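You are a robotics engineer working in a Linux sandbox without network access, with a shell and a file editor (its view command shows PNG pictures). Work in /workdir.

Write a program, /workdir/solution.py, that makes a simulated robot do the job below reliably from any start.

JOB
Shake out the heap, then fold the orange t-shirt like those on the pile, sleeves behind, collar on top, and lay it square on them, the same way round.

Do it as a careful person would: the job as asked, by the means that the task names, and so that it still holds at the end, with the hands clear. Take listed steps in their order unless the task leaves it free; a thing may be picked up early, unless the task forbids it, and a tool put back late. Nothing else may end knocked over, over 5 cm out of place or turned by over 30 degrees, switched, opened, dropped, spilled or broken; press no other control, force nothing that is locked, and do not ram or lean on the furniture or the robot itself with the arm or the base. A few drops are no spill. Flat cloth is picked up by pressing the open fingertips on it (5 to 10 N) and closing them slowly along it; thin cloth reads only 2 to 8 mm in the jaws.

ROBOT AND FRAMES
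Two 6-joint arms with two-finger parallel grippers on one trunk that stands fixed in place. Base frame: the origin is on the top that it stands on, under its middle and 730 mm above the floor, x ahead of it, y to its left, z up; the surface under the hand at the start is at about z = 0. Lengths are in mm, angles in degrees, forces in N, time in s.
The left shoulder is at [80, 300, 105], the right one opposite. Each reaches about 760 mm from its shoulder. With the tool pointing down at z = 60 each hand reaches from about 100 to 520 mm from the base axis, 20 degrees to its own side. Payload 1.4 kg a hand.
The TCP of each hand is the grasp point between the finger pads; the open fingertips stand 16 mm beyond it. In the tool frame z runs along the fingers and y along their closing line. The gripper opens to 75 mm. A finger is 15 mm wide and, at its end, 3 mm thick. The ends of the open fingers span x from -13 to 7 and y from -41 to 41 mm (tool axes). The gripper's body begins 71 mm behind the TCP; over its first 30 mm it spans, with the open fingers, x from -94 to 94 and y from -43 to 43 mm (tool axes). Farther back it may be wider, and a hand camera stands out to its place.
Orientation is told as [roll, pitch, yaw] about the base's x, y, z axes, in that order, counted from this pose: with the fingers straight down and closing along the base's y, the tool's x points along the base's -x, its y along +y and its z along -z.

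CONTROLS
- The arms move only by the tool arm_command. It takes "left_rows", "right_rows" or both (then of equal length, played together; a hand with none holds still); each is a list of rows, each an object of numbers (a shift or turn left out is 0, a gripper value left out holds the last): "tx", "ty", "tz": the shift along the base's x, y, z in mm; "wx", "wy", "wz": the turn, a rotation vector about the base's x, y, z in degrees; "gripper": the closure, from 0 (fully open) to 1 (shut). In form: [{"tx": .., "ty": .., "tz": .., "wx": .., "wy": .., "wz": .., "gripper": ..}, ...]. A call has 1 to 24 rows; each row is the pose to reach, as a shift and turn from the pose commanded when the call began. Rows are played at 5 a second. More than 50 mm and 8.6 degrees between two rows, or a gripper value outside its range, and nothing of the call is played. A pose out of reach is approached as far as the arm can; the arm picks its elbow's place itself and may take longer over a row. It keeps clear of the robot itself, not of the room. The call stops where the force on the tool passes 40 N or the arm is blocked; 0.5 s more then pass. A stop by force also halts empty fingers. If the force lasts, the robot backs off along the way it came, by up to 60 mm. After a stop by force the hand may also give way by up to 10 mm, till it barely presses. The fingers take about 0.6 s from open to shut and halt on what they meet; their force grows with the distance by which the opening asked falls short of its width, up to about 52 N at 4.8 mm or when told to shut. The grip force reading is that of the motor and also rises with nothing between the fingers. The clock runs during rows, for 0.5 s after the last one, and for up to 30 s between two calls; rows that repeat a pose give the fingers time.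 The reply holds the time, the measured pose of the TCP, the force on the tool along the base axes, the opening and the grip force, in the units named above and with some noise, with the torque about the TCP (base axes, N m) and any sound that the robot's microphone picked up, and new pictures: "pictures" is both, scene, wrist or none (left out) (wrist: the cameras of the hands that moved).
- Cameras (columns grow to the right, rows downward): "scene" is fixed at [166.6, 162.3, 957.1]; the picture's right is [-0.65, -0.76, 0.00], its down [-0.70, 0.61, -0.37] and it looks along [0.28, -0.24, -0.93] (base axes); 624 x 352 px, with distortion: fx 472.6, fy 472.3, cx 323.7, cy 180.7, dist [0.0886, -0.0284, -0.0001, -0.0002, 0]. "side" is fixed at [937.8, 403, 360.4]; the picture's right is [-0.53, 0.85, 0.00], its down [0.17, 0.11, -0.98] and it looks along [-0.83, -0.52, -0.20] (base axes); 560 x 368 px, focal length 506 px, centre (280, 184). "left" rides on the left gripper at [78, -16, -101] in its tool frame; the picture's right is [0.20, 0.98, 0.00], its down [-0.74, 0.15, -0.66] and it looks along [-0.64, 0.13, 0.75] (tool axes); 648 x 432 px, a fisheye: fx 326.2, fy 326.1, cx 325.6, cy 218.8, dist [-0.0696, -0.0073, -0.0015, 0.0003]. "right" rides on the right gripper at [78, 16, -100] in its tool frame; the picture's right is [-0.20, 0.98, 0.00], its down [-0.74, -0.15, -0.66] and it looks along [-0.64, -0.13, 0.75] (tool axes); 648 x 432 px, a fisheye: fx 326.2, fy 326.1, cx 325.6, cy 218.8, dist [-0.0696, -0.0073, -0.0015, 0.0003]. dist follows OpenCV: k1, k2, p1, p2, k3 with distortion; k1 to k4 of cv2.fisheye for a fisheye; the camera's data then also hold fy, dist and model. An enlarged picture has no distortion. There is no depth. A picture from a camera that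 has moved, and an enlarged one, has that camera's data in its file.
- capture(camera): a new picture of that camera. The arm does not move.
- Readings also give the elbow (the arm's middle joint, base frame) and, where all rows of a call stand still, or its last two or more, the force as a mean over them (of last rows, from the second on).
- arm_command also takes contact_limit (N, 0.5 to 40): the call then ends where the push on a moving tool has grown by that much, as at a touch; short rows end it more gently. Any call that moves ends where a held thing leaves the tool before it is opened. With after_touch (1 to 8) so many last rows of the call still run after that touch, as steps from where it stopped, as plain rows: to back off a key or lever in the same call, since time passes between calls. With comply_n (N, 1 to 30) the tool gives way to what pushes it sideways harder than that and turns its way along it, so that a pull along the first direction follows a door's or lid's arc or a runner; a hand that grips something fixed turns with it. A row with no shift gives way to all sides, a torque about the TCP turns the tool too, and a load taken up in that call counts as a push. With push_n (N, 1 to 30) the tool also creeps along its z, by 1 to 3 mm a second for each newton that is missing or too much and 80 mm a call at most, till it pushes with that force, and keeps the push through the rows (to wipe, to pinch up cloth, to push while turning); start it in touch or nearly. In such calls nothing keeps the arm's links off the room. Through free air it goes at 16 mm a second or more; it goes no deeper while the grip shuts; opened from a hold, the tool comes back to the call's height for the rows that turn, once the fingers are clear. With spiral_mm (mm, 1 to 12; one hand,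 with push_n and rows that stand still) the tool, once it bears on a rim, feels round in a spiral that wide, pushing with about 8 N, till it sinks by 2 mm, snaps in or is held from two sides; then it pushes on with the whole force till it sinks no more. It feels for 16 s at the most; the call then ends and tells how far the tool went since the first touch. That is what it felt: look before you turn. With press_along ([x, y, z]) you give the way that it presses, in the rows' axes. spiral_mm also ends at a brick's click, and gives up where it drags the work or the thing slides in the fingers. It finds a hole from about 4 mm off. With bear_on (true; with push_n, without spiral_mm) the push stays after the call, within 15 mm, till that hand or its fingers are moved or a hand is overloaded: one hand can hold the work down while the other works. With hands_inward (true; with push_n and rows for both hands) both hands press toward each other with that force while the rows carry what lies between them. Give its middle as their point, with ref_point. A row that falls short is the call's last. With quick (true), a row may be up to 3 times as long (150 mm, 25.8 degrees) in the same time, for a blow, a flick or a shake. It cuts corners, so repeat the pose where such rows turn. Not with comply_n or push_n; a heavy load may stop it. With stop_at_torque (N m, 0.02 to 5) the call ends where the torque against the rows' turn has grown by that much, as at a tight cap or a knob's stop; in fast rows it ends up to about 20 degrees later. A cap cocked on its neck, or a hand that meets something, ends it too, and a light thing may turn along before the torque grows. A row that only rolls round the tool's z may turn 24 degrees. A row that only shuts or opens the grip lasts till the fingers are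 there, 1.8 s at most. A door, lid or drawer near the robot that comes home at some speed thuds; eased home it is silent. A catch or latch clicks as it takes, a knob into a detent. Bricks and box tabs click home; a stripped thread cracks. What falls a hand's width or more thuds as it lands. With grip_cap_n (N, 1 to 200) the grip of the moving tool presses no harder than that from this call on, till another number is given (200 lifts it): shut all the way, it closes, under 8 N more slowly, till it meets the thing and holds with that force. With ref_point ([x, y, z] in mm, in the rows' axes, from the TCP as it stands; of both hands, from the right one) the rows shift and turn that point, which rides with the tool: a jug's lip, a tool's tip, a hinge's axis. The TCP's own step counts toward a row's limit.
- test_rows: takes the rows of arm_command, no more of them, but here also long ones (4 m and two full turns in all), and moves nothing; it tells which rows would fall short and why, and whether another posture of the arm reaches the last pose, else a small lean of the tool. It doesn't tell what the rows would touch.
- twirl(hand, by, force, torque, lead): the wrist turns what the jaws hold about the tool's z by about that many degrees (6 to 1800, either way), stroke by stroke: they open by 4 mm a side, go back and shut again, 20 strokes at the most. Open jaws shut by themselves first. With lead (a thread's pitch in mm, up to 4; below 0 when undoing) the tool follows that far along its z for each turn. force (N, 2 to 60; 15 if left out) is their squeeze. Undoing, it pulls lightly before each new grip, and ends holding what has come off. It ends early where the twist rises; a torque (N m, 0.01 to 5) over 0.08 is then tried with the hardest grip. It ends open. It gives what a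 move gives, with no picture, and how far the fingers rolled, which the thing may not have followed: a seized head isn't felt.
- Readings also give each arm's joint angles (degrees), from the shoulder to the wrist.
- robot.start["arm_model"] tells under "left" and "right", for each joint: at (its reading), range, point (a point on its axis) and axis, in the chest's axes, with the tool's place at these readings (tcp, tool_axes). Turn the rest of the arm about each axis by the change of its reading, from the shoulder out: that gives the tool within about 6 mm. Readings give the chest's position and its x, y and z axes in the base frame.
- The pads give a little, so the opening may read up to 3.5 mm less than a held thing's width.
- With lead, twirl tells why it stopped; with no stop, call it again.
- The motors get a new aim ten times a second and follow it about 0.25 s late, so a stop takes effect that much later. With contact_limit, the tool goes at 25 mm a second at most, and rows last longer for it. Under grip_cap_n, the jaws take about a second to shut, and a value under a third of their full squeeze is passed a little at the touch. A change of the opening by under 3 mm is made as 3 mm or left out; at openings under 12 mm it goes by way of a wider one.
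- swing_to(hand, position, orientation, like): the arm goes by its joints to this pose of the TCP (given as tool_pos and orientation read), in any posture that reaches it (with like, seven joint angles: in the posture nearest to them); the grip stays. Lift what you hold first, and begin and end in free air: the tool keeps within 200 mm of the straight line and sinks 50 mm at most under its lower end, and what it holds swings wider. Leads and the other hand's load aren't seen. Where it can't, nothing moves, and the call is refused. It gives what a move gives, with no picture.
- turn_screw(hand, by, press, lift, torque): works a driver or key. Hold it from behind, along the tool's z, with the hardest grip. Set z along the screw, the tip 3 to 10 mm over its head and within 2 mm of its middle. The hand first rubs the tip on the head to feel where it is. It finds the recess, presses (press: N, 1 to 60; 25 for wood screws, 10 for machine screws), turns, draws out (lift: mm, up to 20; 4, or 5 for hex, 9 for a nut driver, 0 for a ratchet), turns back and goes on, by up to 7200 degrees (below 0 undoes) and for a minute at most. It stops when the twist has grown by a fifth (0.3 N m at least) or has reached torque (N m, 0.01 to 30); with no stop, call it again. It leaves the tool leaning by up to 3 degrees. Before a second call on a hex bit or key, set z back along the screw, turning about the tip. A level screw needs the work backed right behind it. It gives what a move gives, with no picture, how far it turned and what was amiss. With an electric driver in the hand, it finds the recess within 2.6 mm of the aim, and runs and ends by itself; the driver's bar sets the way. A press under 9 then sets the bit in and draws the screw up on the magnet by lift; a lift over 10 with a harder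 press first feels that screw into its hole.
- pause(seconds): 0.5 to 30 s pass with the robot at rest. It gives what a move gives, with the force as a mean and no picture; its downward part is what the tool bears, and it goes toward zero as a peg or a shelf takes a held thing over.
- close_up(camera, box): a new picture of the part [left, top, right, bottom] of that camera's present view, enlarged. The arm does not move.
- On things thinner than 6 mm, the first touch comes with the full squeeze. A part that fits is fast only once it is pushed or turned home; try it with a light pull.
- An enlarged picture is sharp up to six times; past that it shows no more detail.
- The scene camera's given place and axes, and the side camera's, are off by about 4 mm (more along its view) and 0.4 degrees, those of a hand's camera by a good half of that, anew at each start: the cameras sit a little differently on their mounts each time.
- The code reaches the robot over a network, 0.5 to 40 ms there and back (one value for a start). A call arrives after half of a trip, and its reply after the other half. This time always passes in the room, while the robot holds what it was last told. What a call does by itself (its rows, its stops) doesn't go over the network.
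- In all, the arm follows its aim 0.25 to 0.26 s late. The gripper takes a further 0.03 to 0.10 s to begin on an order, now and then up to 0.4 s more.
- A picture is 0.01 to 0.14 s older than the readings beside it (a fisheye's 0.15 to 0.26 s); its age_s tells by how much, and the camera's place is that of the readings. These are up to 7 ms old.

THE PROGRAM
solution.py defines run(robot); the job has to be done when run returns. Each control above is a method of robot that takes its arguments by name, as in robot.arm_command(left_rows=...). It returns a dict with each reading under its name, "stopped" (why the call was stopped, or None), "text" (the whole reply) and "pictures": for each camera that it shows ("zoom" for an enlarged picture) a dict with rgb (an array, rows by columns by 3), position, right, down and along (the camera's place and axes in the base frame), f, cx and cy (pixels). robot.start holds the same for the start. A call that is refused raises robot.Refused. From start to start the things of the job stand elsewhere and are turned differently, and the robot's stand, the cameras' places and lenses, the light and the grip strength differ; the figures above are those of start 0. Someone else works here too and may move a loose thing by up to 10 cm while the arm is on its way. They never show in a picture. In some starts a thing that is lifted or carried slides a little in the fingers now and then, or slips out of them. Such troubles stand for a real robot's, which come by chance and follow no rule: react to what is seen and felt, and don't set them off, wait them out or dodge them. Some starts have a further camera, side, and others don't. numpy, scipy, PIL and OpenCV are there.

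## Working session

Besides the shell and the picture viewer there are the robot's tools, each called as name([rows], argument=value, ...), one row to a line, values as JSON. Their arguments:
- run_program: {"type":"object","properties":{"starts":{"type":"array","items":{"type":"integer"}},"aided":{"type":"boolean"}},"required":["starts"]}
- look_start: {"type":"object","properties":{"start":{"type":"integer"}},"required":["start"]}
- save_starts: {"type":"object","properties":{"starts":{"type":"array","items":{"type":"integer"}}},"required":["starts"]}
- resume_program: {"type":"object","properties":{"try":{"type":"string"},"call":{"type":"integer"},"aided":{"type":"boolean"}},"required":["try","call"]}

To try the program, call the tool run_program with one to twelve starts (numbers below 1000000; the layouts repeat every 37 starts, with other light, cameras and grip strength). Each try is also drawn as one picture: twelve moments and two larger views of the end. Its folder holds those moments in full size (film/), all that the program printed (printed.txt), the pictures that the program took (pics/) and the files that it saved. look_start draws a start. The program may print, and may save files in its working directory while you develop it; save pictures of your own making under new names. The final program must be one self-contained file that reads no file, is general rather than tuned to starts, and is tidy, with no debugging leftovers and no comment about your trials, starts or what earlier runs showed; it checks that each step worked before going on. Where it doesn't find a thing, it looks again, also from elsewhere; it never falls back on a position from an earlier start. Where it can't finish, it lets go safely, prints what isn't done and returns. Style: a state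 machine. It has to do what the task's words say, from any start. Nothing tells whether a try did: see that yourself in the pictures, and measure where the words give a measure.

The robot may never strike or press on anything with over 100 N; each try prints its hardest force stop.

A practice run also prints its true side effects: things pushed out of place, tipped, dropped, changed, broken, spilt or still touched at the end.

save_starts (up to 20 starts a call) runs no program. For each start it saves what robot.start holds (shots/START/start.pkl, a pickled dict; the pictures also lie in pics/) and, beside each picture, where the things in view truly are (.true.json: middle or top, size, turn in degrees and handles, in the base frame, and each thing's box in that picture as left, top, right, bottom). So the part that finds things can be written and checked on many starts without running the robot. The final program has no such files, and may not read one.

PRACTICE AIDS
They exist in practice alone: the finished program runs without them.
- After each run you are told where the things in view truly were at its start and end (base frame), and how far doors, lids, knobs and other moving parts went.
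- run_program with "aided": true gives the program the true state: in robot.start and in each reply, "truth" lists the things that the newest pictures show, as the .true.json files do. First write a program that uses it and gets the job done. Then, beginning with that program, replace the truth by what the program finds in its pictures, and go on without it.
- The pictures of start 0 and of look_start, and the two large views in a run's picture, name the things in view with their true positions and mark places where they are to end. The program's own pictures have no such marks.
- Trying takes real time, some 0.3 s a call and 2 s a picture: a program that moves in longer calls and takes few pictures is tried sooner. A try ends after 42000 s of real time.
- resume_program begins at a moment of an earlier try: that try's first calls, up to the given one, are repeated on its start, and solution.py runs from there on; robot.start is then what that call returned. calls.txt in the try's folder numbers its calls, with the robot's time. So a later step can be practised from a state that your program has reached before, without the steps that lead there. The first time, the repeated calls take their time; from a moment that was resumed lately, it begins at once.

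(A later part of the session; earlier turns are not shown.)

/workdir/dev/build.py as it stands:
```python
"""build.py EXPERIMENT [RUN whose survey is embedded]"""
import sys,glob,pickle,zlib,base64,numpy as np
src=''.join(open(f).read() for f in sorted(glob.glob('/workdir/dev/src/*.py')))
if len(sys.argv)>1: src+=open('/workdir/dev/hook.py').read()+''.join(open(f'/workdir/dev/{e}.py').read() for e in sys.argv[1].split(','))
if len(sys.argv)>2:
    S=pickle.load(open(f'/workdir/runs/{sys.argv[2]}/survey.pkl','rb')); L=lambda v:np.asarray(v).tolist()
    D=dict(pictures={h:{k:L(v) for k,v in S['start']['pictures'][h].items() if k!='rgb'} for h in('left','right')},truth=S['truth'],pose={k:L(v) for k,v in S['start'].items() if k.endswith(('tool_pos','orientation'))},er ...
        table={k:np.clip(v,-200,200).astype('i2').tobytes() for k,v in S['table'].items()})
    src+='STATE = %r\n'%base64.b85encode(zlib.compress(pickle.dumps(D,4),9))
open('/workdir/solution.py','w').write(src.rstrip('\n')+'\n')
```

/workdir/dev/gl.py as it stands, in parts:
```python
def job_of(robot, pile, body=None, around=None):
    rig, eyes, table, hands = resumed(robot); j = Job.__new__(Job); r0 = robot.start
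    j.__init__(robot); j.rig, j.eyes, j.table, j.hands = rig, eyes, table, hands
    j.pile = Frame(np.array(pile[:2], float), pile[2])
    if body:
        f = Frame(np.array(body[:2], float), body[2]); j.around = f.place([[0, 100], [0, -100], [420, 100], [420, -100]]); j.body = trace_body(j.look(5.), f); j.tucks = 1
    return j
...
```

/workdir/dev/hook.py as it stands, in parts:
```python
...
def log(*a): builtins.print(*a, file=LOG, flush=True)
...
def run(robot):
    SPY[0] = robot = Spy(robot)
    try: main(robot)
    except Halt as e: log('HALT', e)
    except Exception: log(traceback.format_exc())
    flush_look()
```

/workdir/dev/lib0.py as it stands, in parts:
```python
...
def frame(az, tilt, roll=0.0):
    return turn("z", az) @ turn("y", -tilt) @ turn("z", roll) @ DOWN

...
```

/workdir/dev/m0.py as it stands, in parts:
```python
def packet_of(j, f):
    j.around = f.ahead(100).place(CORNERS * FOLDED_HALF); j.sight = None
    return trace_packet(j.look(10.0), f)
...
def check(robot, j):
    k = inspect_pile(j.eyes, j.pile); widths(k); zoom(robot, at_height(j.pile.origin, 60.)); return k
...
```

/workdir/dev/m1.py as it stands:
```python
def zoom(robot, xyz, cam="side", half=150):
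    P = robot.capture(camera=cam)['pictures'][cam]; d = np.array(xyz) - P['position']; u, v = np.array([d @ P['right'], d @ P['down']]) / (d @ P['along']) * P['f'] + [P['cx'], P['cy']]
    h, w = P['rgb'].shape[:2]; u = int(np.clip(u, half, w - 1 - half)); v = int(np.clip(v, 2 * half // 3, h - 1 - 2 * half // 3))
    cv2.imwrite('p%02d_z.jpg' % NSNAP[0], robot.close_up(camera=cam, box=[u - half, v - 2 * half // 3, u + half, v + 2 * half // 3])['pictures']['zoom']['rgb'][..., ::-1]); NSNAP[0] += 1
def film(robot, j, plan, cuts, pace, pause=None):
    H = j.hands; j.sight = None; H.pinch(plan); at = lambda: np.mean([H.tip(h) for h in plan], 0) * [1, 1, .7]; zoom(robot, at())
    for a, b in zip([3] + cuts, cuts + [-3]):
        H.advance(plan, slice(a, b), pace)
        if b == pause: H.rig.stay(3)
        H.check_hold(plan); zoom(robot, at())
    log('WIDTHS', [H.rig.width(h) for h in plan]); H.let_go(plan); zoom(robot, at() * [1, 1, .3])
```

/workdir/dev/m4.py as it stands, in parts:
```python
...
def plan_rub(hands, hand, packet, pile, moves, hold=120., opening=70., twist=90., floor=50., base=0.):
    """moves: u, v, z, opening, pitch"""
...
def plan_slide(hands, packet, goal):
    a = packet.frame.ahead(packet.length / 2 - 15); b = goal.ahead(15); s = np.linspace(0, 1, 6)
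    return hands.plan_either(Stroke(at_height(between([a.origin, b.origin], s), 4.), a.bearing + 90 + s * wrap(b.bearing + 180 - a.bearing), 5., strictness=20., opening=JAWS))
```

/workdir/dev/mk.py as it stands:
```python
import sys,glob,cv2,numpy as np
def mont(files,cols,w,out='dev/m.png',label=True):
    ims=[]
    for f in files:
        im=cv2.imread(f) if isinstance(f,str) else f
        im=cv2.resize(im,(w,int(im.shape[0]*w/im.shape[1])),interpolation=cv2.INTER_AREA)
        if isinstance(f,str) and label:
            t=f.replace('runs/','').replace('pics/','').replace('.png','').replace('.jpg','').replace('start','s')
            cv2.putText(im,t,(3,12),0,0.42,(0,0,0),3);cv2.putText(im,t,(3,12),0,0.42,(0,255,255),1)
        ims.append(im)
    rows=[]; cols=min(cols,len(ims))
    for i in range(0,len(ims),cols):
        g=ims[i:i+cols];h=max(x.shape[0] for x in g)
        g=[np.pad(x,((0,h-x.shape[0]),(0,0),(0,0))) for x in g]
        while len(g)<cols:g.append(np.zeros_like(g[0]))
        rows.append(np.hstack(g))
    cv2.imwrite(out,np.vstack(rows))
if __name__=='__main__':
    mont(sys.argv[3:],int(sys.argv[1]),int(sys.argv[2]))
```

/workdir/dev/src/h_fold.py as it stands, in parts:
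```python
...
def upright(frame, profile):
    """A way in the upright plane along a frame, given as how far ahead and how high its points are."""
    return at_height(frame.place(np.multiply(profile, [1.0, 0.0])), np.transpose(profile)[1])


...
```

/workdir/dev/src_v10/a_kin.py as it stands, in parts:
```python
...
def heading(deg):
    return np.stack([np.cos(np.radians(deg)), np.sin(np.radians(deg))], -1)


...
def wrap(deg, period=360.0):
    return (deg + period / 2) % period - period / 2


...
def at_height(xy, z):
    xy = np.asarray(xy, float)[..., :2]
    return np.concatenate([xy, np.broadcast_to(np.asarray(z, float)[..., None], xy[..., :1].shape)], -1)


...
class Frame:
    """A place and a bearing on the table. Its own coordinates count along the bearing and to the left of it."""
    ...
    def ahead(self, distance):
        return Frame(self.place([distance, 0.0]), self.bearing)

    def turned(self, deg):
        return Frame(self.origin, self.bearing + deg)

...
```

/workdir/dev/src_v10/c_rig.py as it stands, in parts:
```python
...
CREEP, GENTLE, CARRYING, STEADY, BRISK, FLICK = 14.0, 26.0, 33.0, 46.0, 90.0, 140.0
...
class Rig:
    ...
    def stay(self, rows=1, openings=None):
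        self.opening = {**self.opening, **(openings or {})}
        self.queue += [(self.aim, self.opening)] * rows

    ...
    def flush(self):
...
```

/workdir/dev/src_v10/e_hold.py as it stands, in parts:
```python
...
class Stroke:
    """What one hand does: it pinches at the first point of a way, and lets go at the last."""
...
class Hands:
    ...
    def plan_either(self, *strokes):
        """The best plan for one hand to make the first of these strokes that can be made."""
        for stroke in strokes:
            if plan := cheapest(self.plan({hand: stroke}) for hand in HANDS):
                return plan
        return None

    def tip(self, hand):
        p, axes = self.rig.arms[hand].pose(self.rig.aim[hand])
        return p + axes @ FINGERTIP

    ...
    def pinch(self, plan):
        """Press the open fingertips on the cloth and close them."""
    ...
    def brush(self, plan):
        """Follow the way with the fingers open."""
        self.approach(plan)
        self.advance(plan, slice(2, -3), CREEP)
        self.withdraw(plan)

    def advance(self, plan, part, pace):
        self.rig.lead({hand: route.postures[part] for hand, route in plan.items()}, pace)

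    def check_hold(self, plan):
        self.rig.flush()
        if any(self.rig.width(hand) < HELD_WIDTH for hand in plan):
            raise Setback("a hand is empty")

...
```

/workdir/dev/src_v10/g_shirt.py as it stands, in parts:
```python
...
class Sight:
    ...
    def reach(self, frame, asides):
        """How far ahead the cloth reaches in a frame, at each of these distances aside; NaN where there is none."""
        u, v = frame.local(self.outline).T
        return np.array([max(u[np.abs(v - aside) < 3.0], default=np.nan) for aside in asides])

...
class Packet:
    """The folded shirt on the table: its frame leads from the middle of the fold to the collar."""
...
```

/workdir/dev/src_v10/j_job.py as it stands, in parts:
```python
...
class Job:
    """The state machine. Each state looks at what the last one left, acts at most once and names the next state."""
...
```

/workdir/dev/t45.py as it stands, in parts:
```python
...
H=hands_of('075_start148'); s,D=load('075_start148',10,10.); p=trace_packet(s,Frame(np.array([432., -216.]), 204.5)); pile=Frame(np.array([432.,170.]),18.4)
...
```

View /workdir/dev/m.png

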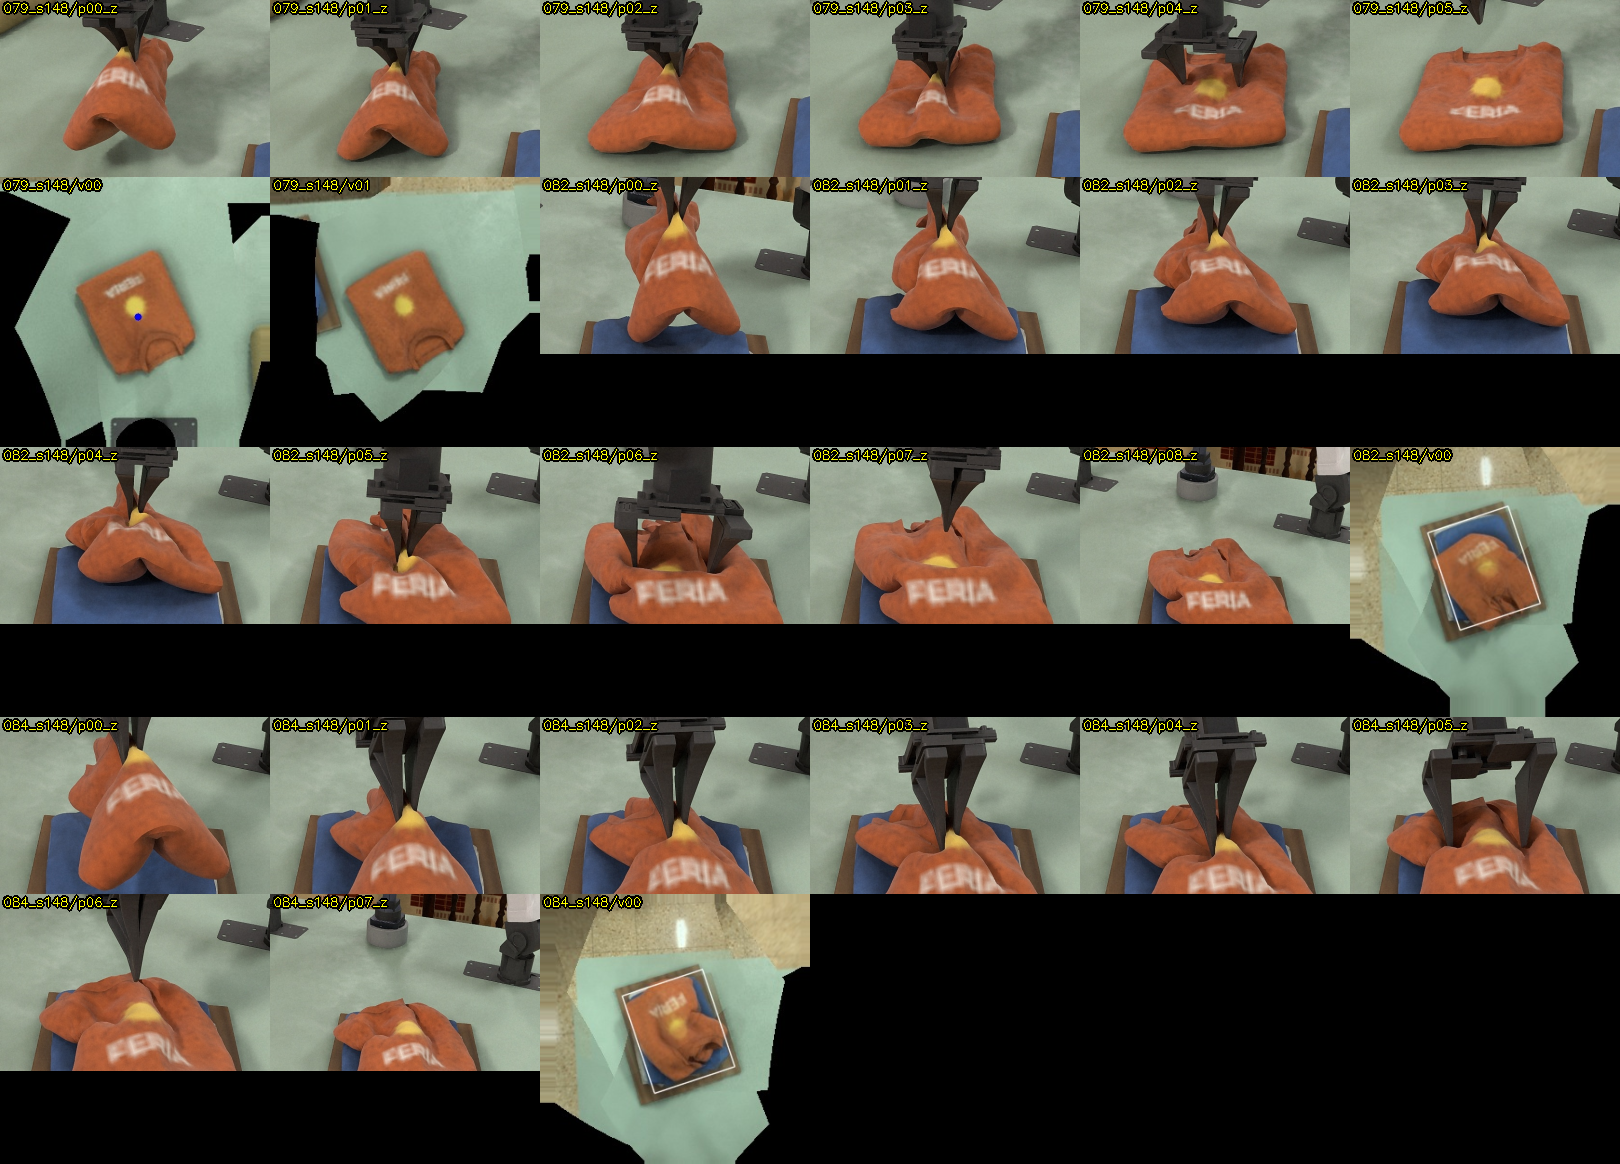

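```bash
cd /workdir; cat dev/t44.py; cat dev/ld.py; python3 dev/build.py; for s in 4 6 17 25 30 32; do ls runs/0[1-9]*_start$s/survey.pkl | tail -1 | cut -d/ -f2; done > /tmp/l; python3 dev/t44.py $(cat /tmp/l)
```

```text
exec(open('/workdir/dev/t41.py').read().split("if __name__=='__main__':\n  ims")[0])
ims=[]
for run in sys.argv[1:]:
    S=pickle.load(open(f'/workdir/runs/{run}/survey.pkl','rb')); s,D=load(run,0,3.); e=D['eyes']
    m=Mosaic(e,unpack(S['views']),Grid([[-420,-780],[700,780]],0,3.),0.)
    ims.append(label(show(m.tint*1)*top(m.seen[...,None]*np.ones(3)),run))
sheet(ims,3)
import glob,pickle,sys,time,json
sys.path.insert(0,'/workdir/dev')
exec(compile(''.join(open(f).read() for f in sorted(glob.glob('/workdir/dev/src/*.py'))),'src','exec'))
from fake import Fake
from mk import mont
np.set_printoptions(precision=1,suppress=True,linewidth=200)
def R0(x): return np.round(np.asarray(x, float)).astype(int).tolist()
def unpack(vs): return [View(h,cv2.imdecode(b,1)[...,::-1].copy(),j) for h,b,j in vs]
def rig_of(start):
    f=Fake(globals()); f.start=start; return Rig(f)
def top(im): return np.ascontiguousarray(np.swapaxes(im,0,1)[::-1,::-1,::-1]).clip(0,255).astype('u1')
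def rect(t): return np.array(t['centre'][:2])+np.array([[1,1],[1,-1],[-1,-1],[-1,1]])*t['size'][:2]/2@turn(2,t['yaw'])[:2,:2].T
def truth0(s):
    T={}
    for f in glob.glob(f'/workdir/shots/{s%37}/pics/*.true.json'):
        for t in json.load(open(f))['things']: T[t['name']]=t
    return T
def show(tint): return top(np.exp(tint)*[140,168,146])
_S={}
def load(run,n,z=3.0):
    """the Sight of a saved look, and the saved data"""
    import os
    D=pickle.load(open(f'/workdir/runs/{run}/look{n:02d}.pkl','rb'))
    if run not in _S:
        f=f'/workdir/runs/{run}/survey.pkl'
        S=pickle.load(open(f if os.path.exists(f) else glob.glob('/workdir/runs/*_start'+run.split('start')[1].split('_')[0]+'/survey.pkl')[-1],'rb')); _S[run]=rig_of(S['start'])
    rig=_S[run]; rig.arms={h:Arm(h,e) for h,e in D['errors'].items()}
    eyes=Eyes.__new__(Eyes); eyes.rig=rig; eyes.table_colour=D['colour']; D['eyes']=eyes
    m=Mosaic(eyes,unpack(D['views']),Grid(D['outline'],150.,2.),z); return Sight(m,m.mask(is_orange)),D
def hands_of(run):
    S=pickle.load(open(f'/workdir/runs/{run}/survey.pkl','rb'))
    rig=rig_of(S['start']); rig.arms={h:Arm(h,e) for h,e in S['errors'].items()}; tb=Table(); eyes=Eyes.__new__(Eyes); eyes.rig=rig; eyes.table_colour=S['colour']; tb.chart(eyes,unpack(S['views'])); return Hands(rig,tb)
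def att(r, i):
    k = np.nanargmin(np.abs(r.choices[i] - r.postures[i]).sum(1)); return (int(wrap(TWIST[k] - 90, 180)), int(LEAN[k]), int(ROLL[k]))
def brief(plan): return plan and [(h[0], att(r, 2), att(r, -4), round(float(r.cost), 1)) for h, r in plan.items()]
def fake_sight(poly):
    class M: pass
    m=M(); m.grid=Grid(poly,150.,2.); m.seen=np.ones(m.grid.shape,bool); return Sight(m,m.grid.fill(poly))
def fake_body(f,half=150.):
    H=np.array([[0,150],[245,150],[225,195],[320,235],[375,150],[415,55],[402,0]],float); H[:,1]=np.minimum(H[:,1],half) if half<150 else H[:,1]
    return Body(fake_sight(f.place(np.vstack([H,H[::-1]*[1,-1]]))),f,402.,1.)
def fake_packet(f):
    g=Frame(f.place([208,0]),f.bearing); return Packet(fake_sight(g.place([[0,92],[0,-92],[204,-90],[204,90]])),g,204.,184.)
```

View /workdir/dev/m.png

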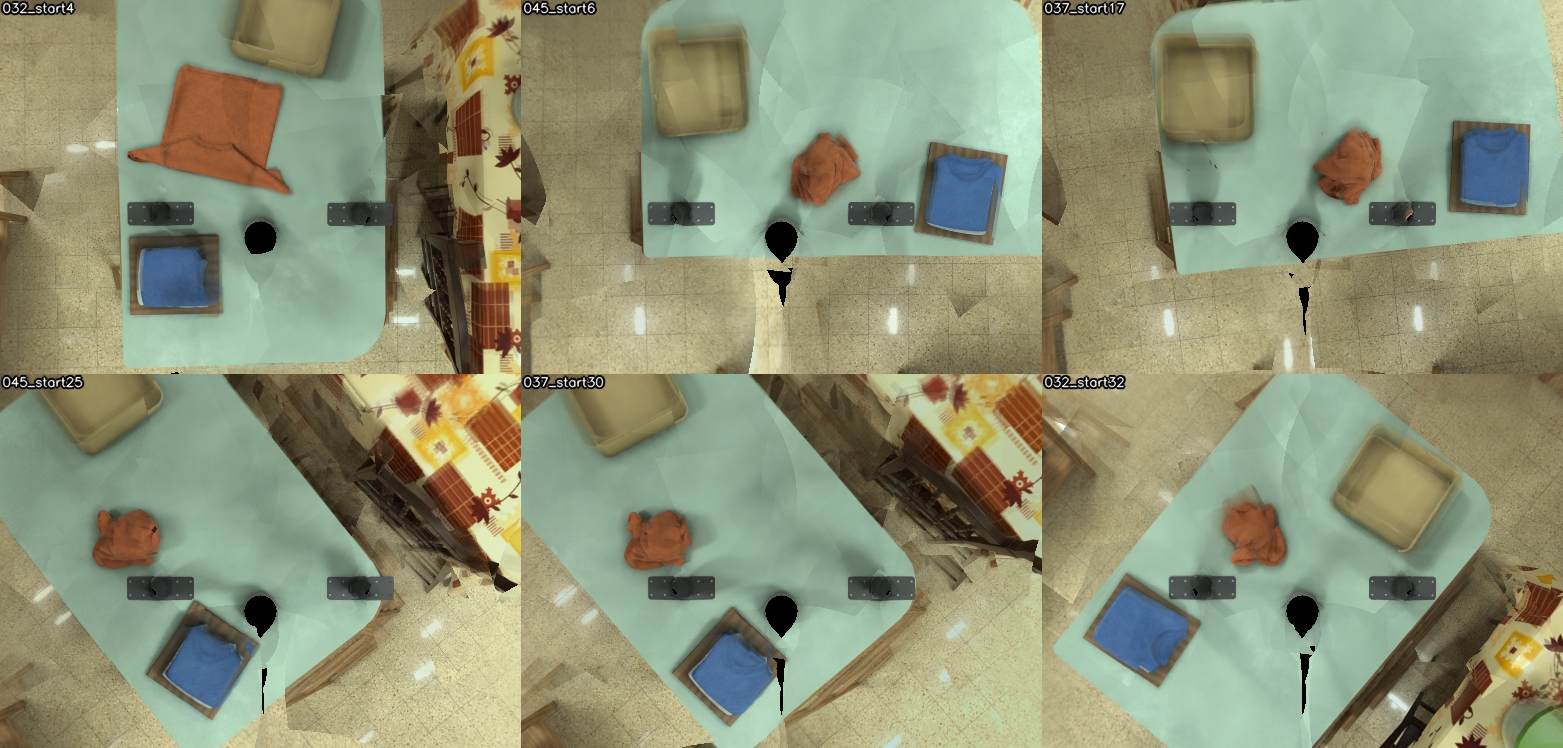

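```bash
cd /workdir; for r in 059 060 077 078; do d=$(ls -d runs/${r}_*|head -1); echo $d; ls $d | tr '\n' ' '; echo; grep -E "OVERH|PINCH|sides" $d/log.txt | cut -c1-160; done; python3 dev/mk.py 6 270 runs/060*/*.jpg runs/077*/*.jpg runs/078*/*.jpg
```

```text
runs/059_start13
calls.txt film film.png log.txt look00.pkl look01.pkl p00_z.jpg p01_z.jpg p02_z.jpg p03_z.jpg p04_z.jpg p05_z.jpg p06_z.jpg p07_z.jpg pics printed.txt solution.py v00.jpg v01.jpg 
PINCH [('r', (0, 0, 0), (0, 0, 0), 0.0)]
runs/060_start13
calls.txt film film.png log.txt look00.pkl look01.pkl p00_z.jpg p01_z.jpg p02_z.jpg p03_z.jpg p04_z.jpg pics printed.txt solution.py v00.jpg v01.jpg 
PINCH [('r', (0, 0, 0), (0, 0, 0), 0.0)]
runs/077_start148
calls.txt film film.png log.txt look00.pkl look01.pkl p00_z.jpg p01_z.jpg p02_z.jpg p03_z.jpg p04_z.jpg p05_z.jpg p06_z.jpg pics printed.txt solution.py v00.jpg v01.jpg 
PINCH [('l', (0, -40, 0), (0, -20, 15), 11.7)] [-6]
OVERHANG far,left,near,right [17, 27, 0, 13] b [3, 3, 13, 8] skew -6 fill 0.75 collar -4 3.1 flaw 1.59 True 97.0
NOTE sides [99, 107, 111, 120, 121] [55, 77, 102, 104, 97]
runs/078_start148
calls.txt film film.png log.txt look00.pkl look01.pkl look02.pkl look03.pkl p00_z.jpg p01_z.jpg p02_z.jpg p03_z.jpg p04_z.jpg p05_z.jpg p06_z.jpg p07_z.jpg p08_z.jpg p09_z.jpg p10_z.jpg p11_z.jpg p12_z.jpg pics printed.txt solution.py v00.jpg v01.jpg v02.jpg v03.jpg 
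PINCH [('r', (0, -30, 0), (0, -50, 0), 16.3)] [0]
OVERHANG far,left,near,right [5, -18, 0, -32] b [3, 7, 5, 6] skew -5 fill 0.77 collar -25 13.6 flaw 2.00 False 120.0
NOTE sides [75, 72, 64, 54, 39] [56, 47, 45, 57, 62]
PINCH [('l', (0, 0, 0), (0, 0, 0), 0.0)] [-6]
OVERHANG far,left,near,right [3, 21, 6, -43] b [4, 3, 6, 14] skew 6 fill 0.80 collar -19 4.9 flaw 1.74 True 112.0
NOTE sides [108, 112, 113, 112, 108] [41, 30, 28, 35, 49]
PINCH [('l', (0, -20, 0), (0, -20, 0), 3.1)] [-6]
OVERHANG far,left,near,right [6, -27, 16, 31] b [8, 3, 10, 7] skew 8 fill 0.77 collar -39 5.2 flaw 1.55 True 108.0
NOTE sides [49, 58, 59, 65, 65] [104, 108, 111, 121, 124]
```

View /workdir/dev/m.png

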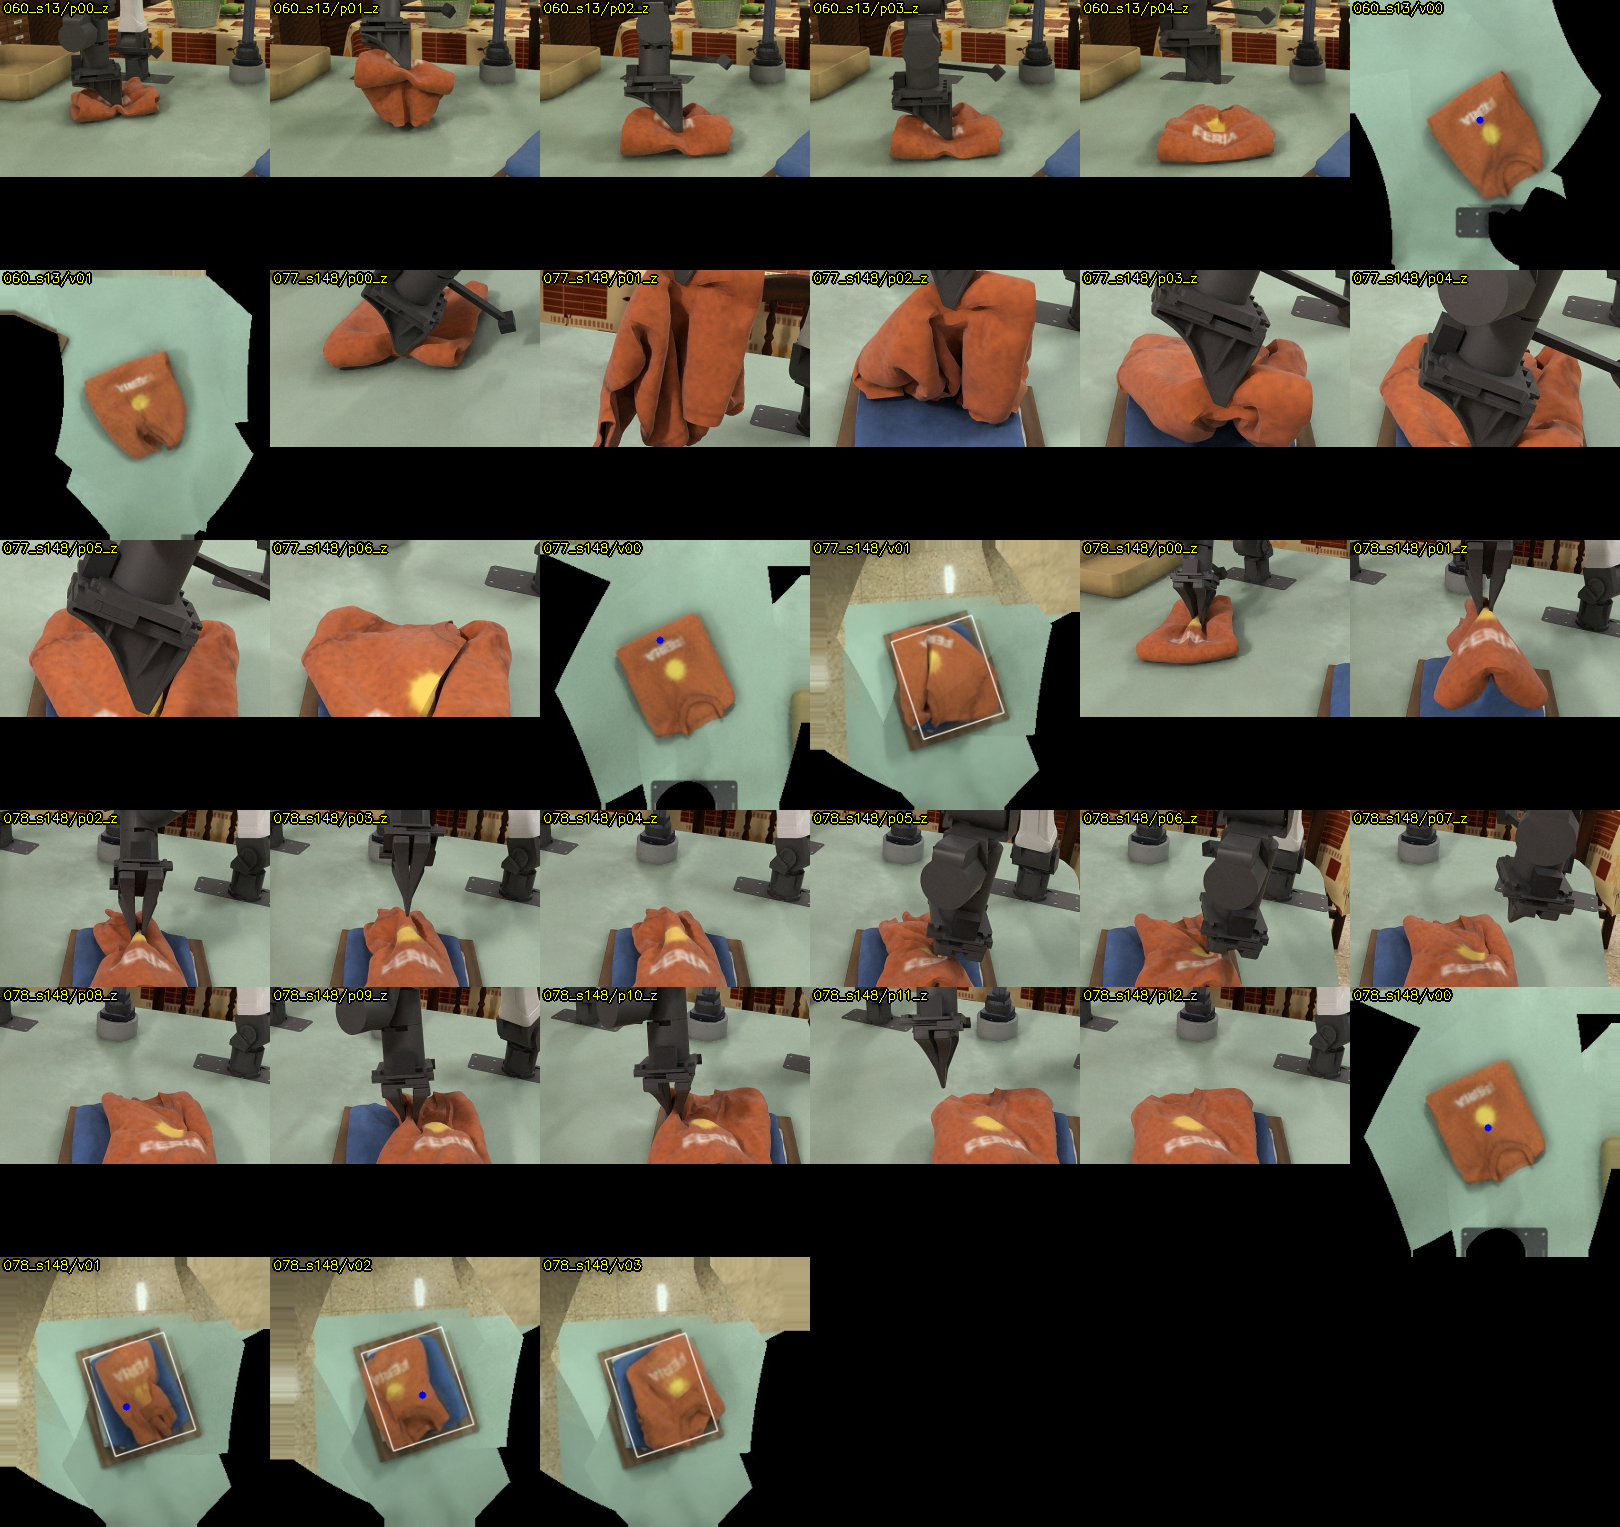

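```bash
cd /workdir; for d in $(ls -d runs/0[4-7]*); do n=$(ls $d/p*_z.jpg 2>/dev/null | wc -l); if [ $n -gt 2 ]; then echo $d $n $(grep -E "^def plan_" $d/solution.py | tail -2 | cut -c5-40 | cut -d'(' -f1 | tr '\n' ' ') $(grep -E "PINCH" $d/log.txt | tail -1 | cut -c1-90); fi; done
```

```text
runs/040_start1 13 plan_lift plan_far PINCH [('l', (0, 10, 0), (0, 0, 0), 2.5), ('r', (0, 0, 0), (0, -10, 15), 3.7)]
runs/041_start1 13 plan_far plan_scoop PINCH [('r', (-30, 10, 0), (-30, 10, 0), 2.1), ('l', (15, -40, 0), (15, -20, -30), 8.9)]
runs/042_start1 13 plan_scoop plan_by_fold PINCH [('l', (0, 0, 0), (0, -10, 0), 2.8), ('r', (0, 0, 0), (0, -30, 15), 4.5)]
runs/043_start1 12 plan_by_fold plan_by_ends PINCH [('r', (15, 10, 0), (15, 20, 30), 6.0), ('l', (-15, -40, 0), (-15, 0, 0), 6.7)]
runs/046_start13 9 plan_ferry plan_tug PINCH [('l', (0, 0, 0), (0, -20, 15), 4.0), ('r', (0, 0, 0), (0, -20, 15), 4.1)]
runs/048_start13 9 plan_lift plan_one PINCH [('l', (0, -30, 0), (0, 0, 15), 5.6)]
runs/049_start13 5 plan_lift plan_one PINCH [('l', (-15, 0, 0), (-15, -20, 15), 4.1), ('r', (0, 0, 0), (0, -20, 15), 3.9)]
runs/051_start13 9 plan_one plan_carry2 PINCH [('r', (0, -10, 0), (0, 0, 30), 3.7), ('l', (15, 0, 0), (15, -40, 0), 5.7)]
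runs/052_start13 5 plan_one plan_carry2
runs/053_start13 5 plan_one plan_carry2
runs/054_start13 10 plan_carry2 plan_lift PINCH [('l', (0, 40, 0), (0, -10, 0), 10.9), ('r', (0, -10, 0), (0, -10, 15), 7.3)]
runs/055_start13 7 plan_lift plan_tray PINCH [('l', (15, 10, 0), (15, -30, -15), 17.4), ('r', (0, -10, 0), (0, -10, 30), 9.3)]
runs/056_start13 7 plan_tray plan_tray PINCH [('l', (0, 10, 0), (0, -20, -15), 17.3), ('r', (0, -20, 0), (0, -20, 15), 5.6)]
runs/057_start13 9 plan_tray plan_side PINCH [('r', (0, -20, 0), (0, -20, 45), 30.7)]
runs/058_start13 8 plan_side plan_mid PINCH [('r', (0, 10, 0), (0, 0, 0), 4.4)]
runs/059_start13 8 plan_side plan_mid PINCH [('r', (0, 0, 0), (0, 0, 0), 0.0)]
runs/060_start13 5 plan_mid plan_mid PINCH [('r', (0, 0, 0), (0, 0, 0), 0.0)]
runs/061_start13 5 plan_mid plan_mid PINCH [('r', (0, 0, 0), (0, 0, 0), 0.0)]
runs/062_start13 5 plan_mid plan_mid PINCH [('r', (0, 0, 0), (0, 0, 0), 0.0)]
runs/063_start13 5 plan_mid plan_mid PINCH [('r', (0, 0, 0), (0, 0, 0), 0.0)]
runs/064_start13 7 plan_mid plan_tray PINCH [('l', (0, 20, 0), (0, -20, -15), 24.1), ('r', (0, -20, 0), (0, -20, 15), 5.6)]
runs/065_start13 7 plan_mid plan_tray PINCH [('l', (0, 10, 0), (0, -20, 0), 10.4), ('r', (0, -20, 0), (0, -20, 15), 5.8)]
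runs/067_start13 3 plan_ferry plan_tug
runs/068_start13 5 plan_tug plan_double2 PINCH [('r', (15, 10, 0), (15, 10, 0), 1.7), ('l', (0, -30, 0), (0, -10, -15), 3.5)]
runs/069_start13 4 plan_tug plan_double2 PINCH [('r', (15, 10, 0), (15, 10, 0), 1.7), ('l', (0, -30, 0), (0, -20, -15), 4.1)]
runs/070_start13 4 plan_tug plan_double2 PINCH [('r', (-15, 10, 0), (-15, 10, 0), 3.2), ('l', (0, -30, 0), (0, -10, -30), 7.2)]
runs/071_start13 3 plan_tug plan_double2 PINCH [('l', (0, -30, 0), (0, -10, -30), 7.0), ('r', (-15, 10, 0), (-15, 0, 0), 3.4)]
runs/073_start13 3 plan_ferry plan_tug PINCH [('l', (0, 0, 0), (0, -20, 0), 3.9), ('r', (0, -20, 0), (0, -20, 15), 6.4)] [22, 6]
runs/076_start148 8 plan_ferry plan_tug PINCH [('l', (0, 0, 0), (0, 0, 0), 0.0), ('r', (0, -20, 0), (0, -20, 0), 1.7)] [22, 6]
runs/077_start148 7 plan_ferry2 plan_side PINCH [('l', (0, -40, 0), (0, -20, 15), 11.7)] [-6]
runs/078_start148 13 plan_side plan_roof PINCH [('l', (0, -20, 0), (0, -20, 0), 3.1)] [-6]
runs/079_start148 6 plan_roof plan_rub PINCH [('r', (0, -10, 0), (0, -10, 0), 0.5)] [0]
```

```bash
cd /workdir; python3 dev/mk.py 6 270 runs/057*/*.jpg runs/058*/*.jpg runs/061*/*.jpg runs/062*/*.jpg runs/063*/*.jpg; for r in 061 062 063; do grep -A14 "^def main" runs/${r}*/solution.py | grep plan_mid | cut -c1-200; done
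```

```text
    film(robot, j, plan_mid(j.hands, p, g, 'right', **V), [11, 13], CARRYING); packet_of(j, g.ahead(110).turned(180.))
    film(robot, j, plan_mid(j.hands, p, g, 'right', **V), [11, 13], CARRYING); packet_of(j, g.ahead(110).turned(180.))
    film(robot, j, plan_mid(j.hands, p, g, 'right', **V), [11, 13], CARRYING); packet_of(j, g.ahead(110).turned(180.))
```

View /workdir/dev/m.png

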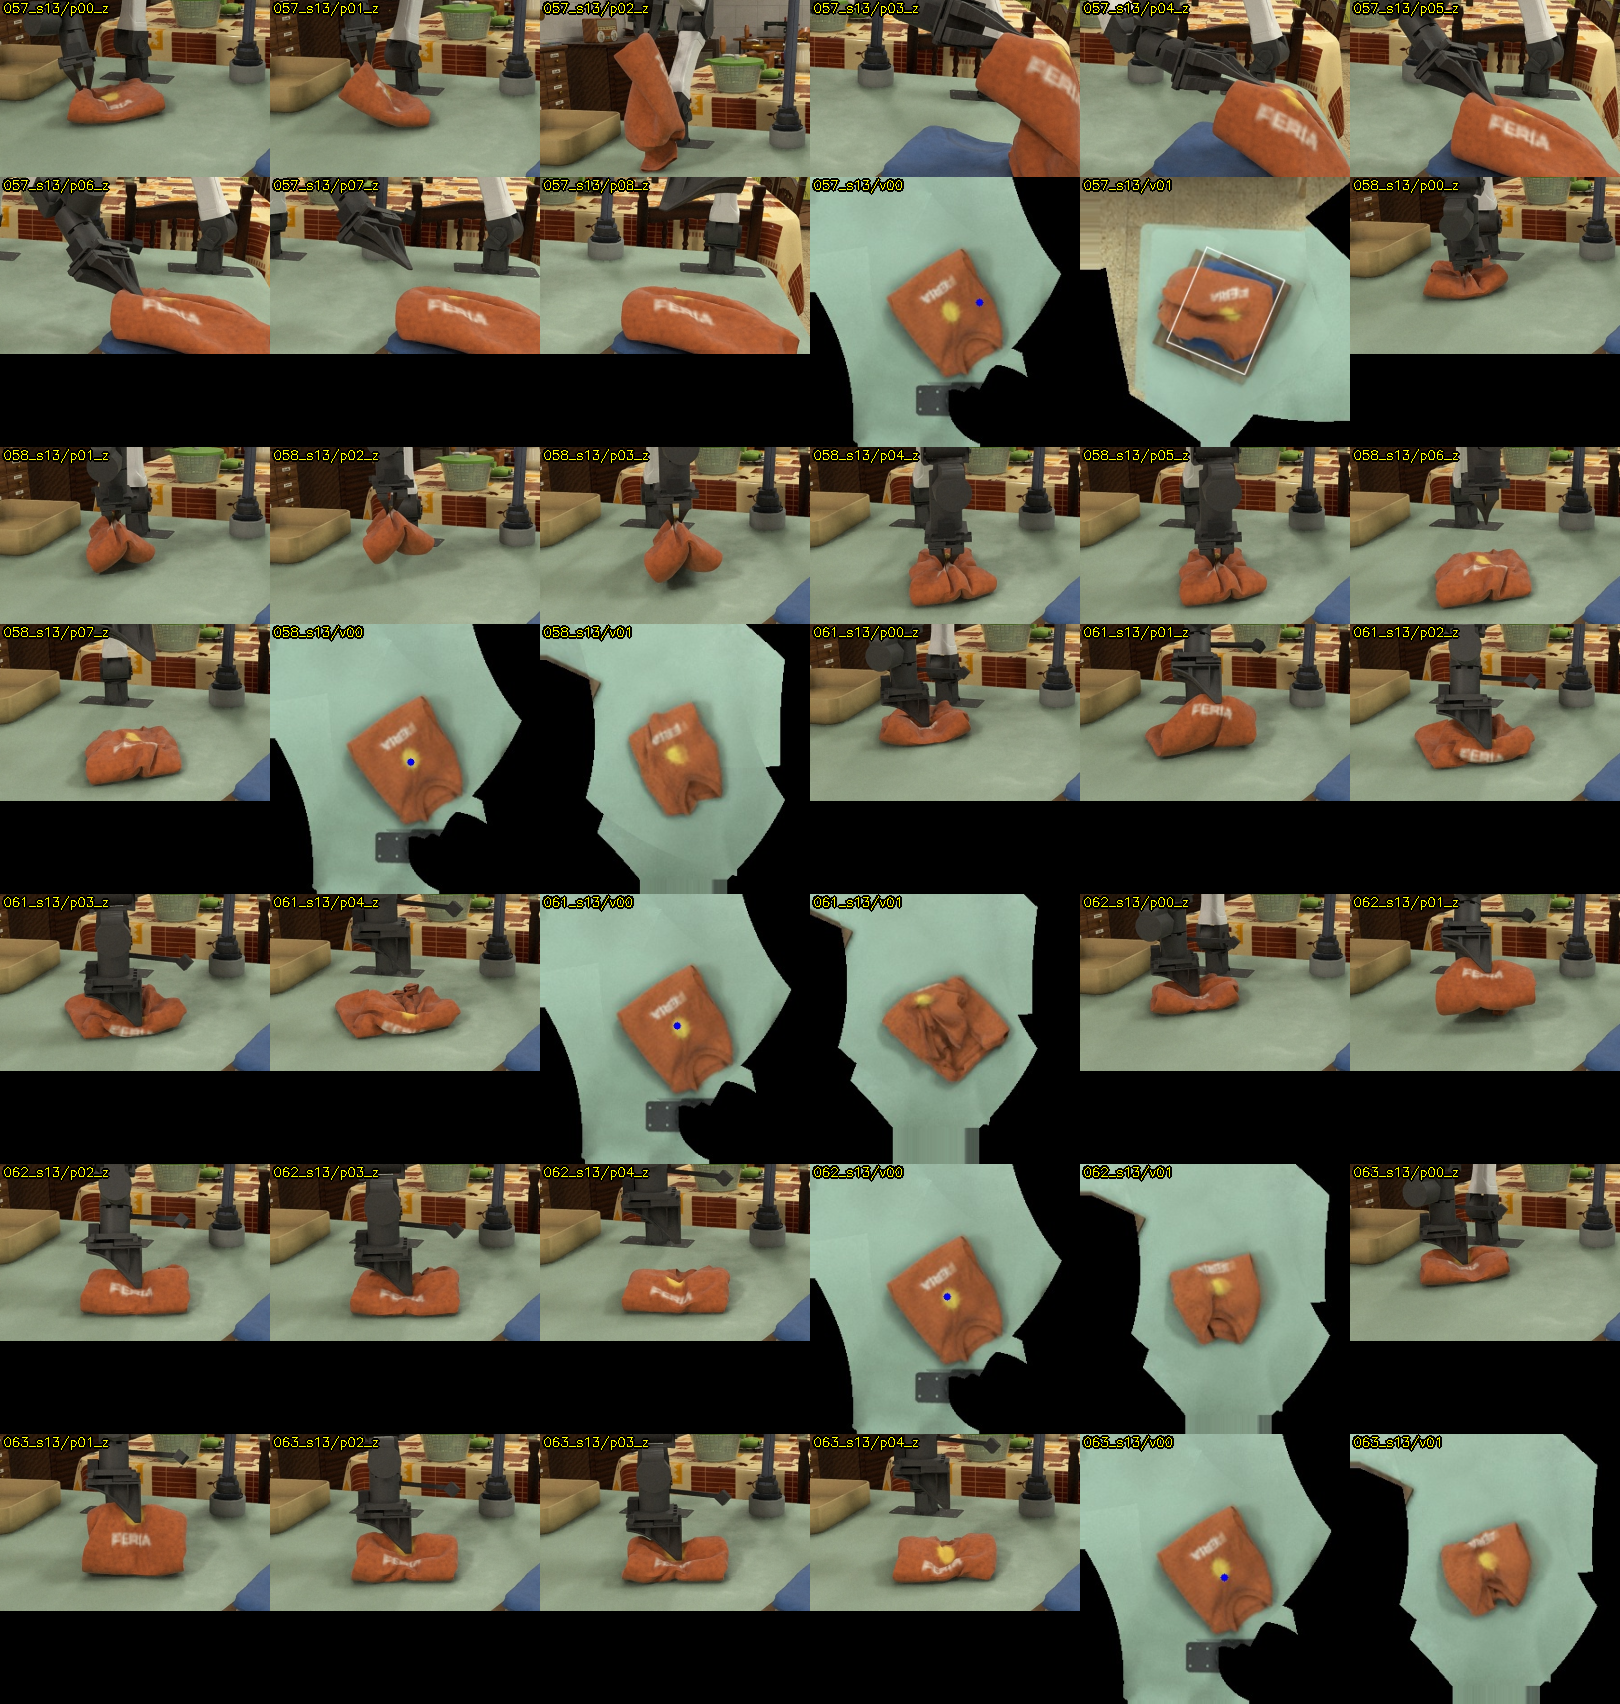

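```bash
cd /workdir; cat >> dev/m4.py <<'EOF'
def plan_drag(hands, packet, pile, hold=18., opening=46., high=80., half=114.):
    a = packet.frame.ahead(hold).turned(180.); end = packet.length / 2 + 6. - hold
    way = np.vstack([upright(a, [[0, 3], [6, 35], [22, 66]]), upright(pile, [[-half - 15, high], [-half / 2, high], [0, high], [end - 40, high - 4], [end, 62]])])
    across = a.bearing + wrap(pile.bearing - a.bearing) * np.interp(range(8), [1, 4], [0, 1])
    return hands.plan_either(Stroke(way, across, 5., -6., strictness=20., opening=opening, press=8., wipe=at_height(30. * heading(pile.bearing), 0.)))
def plan_relay(hands, k, side, u=0., goal=96., high=100.):
    f = k.pile.ahead(u).turned(90. * side); edge = k.sight.reach(f, [0.])[0]; lack = goal - edge; log('SIDE', side, u, 'lack %.0f' % lack)
    way = upright(f.ahead(edge - 24.), [[0, 53], [0, 50 + .5 * high], [lack - 45, 50 + high], [lack - 18, 50 + .65 * high], [lack - 5, 50 + .35 * high], [lack, 62]])
    return hands.plan_either(Stroke(way, f.bearing, 5., -6., strictness=10., opening=60., press=8., wipe=at_height(30. * heading(f.bearing), 0.)))
EOF
cat > dev/m2.py <<'EOF'
def main(robot):
    if robot.start['time_s'] < 1: return Job(robot).run()
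    j = job_of(robot, (432, 170, 18.4)); p = Packet(None, Frame(np.array([432., -216.]), 204.5), 232., 201.); j.pile = j.pile.turned(90.)
    g = j.pile.ahead(-275.); j.hands.brush(plan_slide(j.hands, p, g)); p = packet_of(j, g.ahead(110).turned(180.))
    film(robot, j, plan_drag(j.hands, p, j.pile, half=95.), [6, 7, 8], CREEP); check(robot, j)
EOF
cat > dev/m5.py <<'EOF'
def main(robot):
    if robot.start['time_s'] < 1: return Job(robot).run()
    j = job_of(robot, (432, 170, 18.4)); p = Packet(None, Frame(np.array([432., -216.]), 204.5), 232., 201.); H = j.hands
    plan = plan_rub(H, 'right', p, j.pile, [[0, 0, 160, 0, 0], [0, 0, 160, 0, 0]]); H.pinch(plan)
    H.advance(plan, slice(3, 10), CARRYING); H.rig.stay(5); H.check_hold(plan); zoom(robot, H.tip('right') * [1, 1, .7], half=110)
    H.rig.stay(3, {'right': 75.}); H.rig.flush(); zoom(robot, H.tip('right') * [1, 1, .4], half=110); k = check(robot, j)
    for side in (1, -1):
        film(robot, j, plan_relay(H, k, side), [5], CREEP); k = check(robot, j)
EOF
cat dev/t46.py; grep -n "CREEP\b.*=" dev/src/c_rig.py; cat dev/hook.py | head -40; python3 dev/build.py m0,trace,gl,x1,m1,m4,m2 075_start148
```

```text
__name__='x'; exec(open('/workdir/dev/t45.py').read()); exec(open('/workdir/dev/m2.py').read())
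g = Frame(np.array([265., -105.]), 118.); print(brief(plan_slide(H,p,g)),H.table.grid.sample(H.table.room,g.place(CORNERS*[116,100]))); p=Packet(None,g.ahead(116).turned(180),232,200)
for h in HANDS:
    r=plan_rub(H,h,p,pile.turned(180.),M,**V); print(brief(r),r and [att(r[h],i) for i in range(2,9+len(M))])
16:CREEP, GENTLE, CARRYING, STEADY, BRISK, FLICK = 14.0, 26.0, 33.0, 46.0, 90.0, 140.0

# ======== DEV HOOKS
import builtins, pickle, time, traceback, os
LOG = open('log.txt', 'w')
np.set_printoptions(precision=1, suppress=True, linewidth=220, legacy='1.25')
def log(*a): builtins.print(*a, file=LOG, flush=True)
def R0(x): return np.round(np.asarray(x, float)).astype(int).tolist()
class Spy:
    def __init__(s, robot):
        s.r = robot; s.start = robot.start; s.Refused = robot.Refused; s.n = 0; s.t = robot.start['time_s']; s.t0 = time.time(); s.truth = {}; s.note(robot.start)
    def note(s, r):
        for t in r.get('truth', []) or []: s.truth[t['name']] = t
    def __getattr__(s, name):
        def call(**kw):
            if time.time() - s.t0 > CAP + 400: raise Halt('hard cap')
            r = getattr(s.r, name)(**kw); s.n += 1; s.note(r)
            if name == 'arm_command':
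                odd = [l for l in r['text'].split('\n') if not l.startswith(('left_', 'right_', 'chest', 'time_s')) and 'joints allow' not in l and 'stops so far' not in l]
                log('  #%d t=%.1f (+%.1f, %d rows, real %.0f)' % (s.n, r['time_s'], r['time_s'] - s.t, len(kw.get('left_rows') or kw.get('right_rows')), time.time() - s.t0),
                    *['%s %s F%s w%.1f' % (h[0], R0(r[h + '_tool_pos']), R0(r[h + '_contact_force']), r[h + '_width']) for h in HANDS], ('STOPPED %s' % r['stopped']) if r['stopped'] else '', ('ODD %s' % odd) if odd else '')
            s.t = r.get('time_s', s.t)
            return r
        return call
def pack(views): return [(v.hand, cv2.imencode('.jpg', v.rgb[..., ::-1], [1, 97, cv2.IMWRITE_JPEG_SAMPLING_FACTOR, cv2.IMWRITE_JPEG_SAMPLING_FACTOR_444])[1], v.joints) for v in views]
def top(im): return np.ascontiguousarray(np.swapaxes(im, 0, 1)[::-1, ::-1, ::-1]).clip(0, 255).astype('u1')
def errors_of(rig): return {h: a.errors for h, a in rig.arms.items()}
NLOOK = [0]
def save_sight(robot, eyes, sight, tag='', marks=(), lines=()):
    n = NLOOK[0]; NLOOK[0] += 1; t = robot.truth.get('orange t-shirt')
    log('LOOK', n, tag, 'call', robot.n, 'area %.0f' % sight.area, t and {k: R0(t[k]) if k != 'lies_open' else t[k] for k in ('own_corners', 'neck', 'top_z', 'lies_open') if k in t})
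    pickle.dump(dict(views=pack(sight.mosaic.views), outline=sight.outline, truth=dict(robot.truth), errors=errors_of(eyes.rig), colour=eyes.table_colour, tag=tag, call=robot.n), open('look%02d.pkl' % n, 'wb'))
    im = (np.exp(sight.mosaic.tint) * [140, 168, 146] * sight.mosaic.seen[..., None]).clip(0, 255).astype('u1')
    for l in lines: cv2.polylines(im, [(sight.grid.cells(l) * 8).astype('i4')], False, (255, 255, 255), 1, 16, 3)
    for i, m in enumerate(marks): cv2.circle(im, tuple(sight.grid.cells(m).astype(int).tolist()), 4, ((0, 0, 255), (0, 255, 0), (0, 0, 0))[min(i, 2)], -1)
    c = sight.grid.cells((sight.outline.min(0) + sight.outline.max(0)) / 2); im = top(cv2.getRectSubPix(im, (300, 300), tuple(np.round(c) + .5)))
    cv2.putText(im, tag, (3, 294), 0, 0.42, (0, 0, 0), 1, 16); cv2.imwrite('v%02d.jpg' % n, im, [1, 93])
def resumed(robot):
    import zlib, base64
    S = pickle.loads(zlib.decompress(base64.b85decode(STATE)))
    robot.start = dict(robot.start, pictures=S['pictures']); robot.truth = {**S['truth'], **robot.truth}
```

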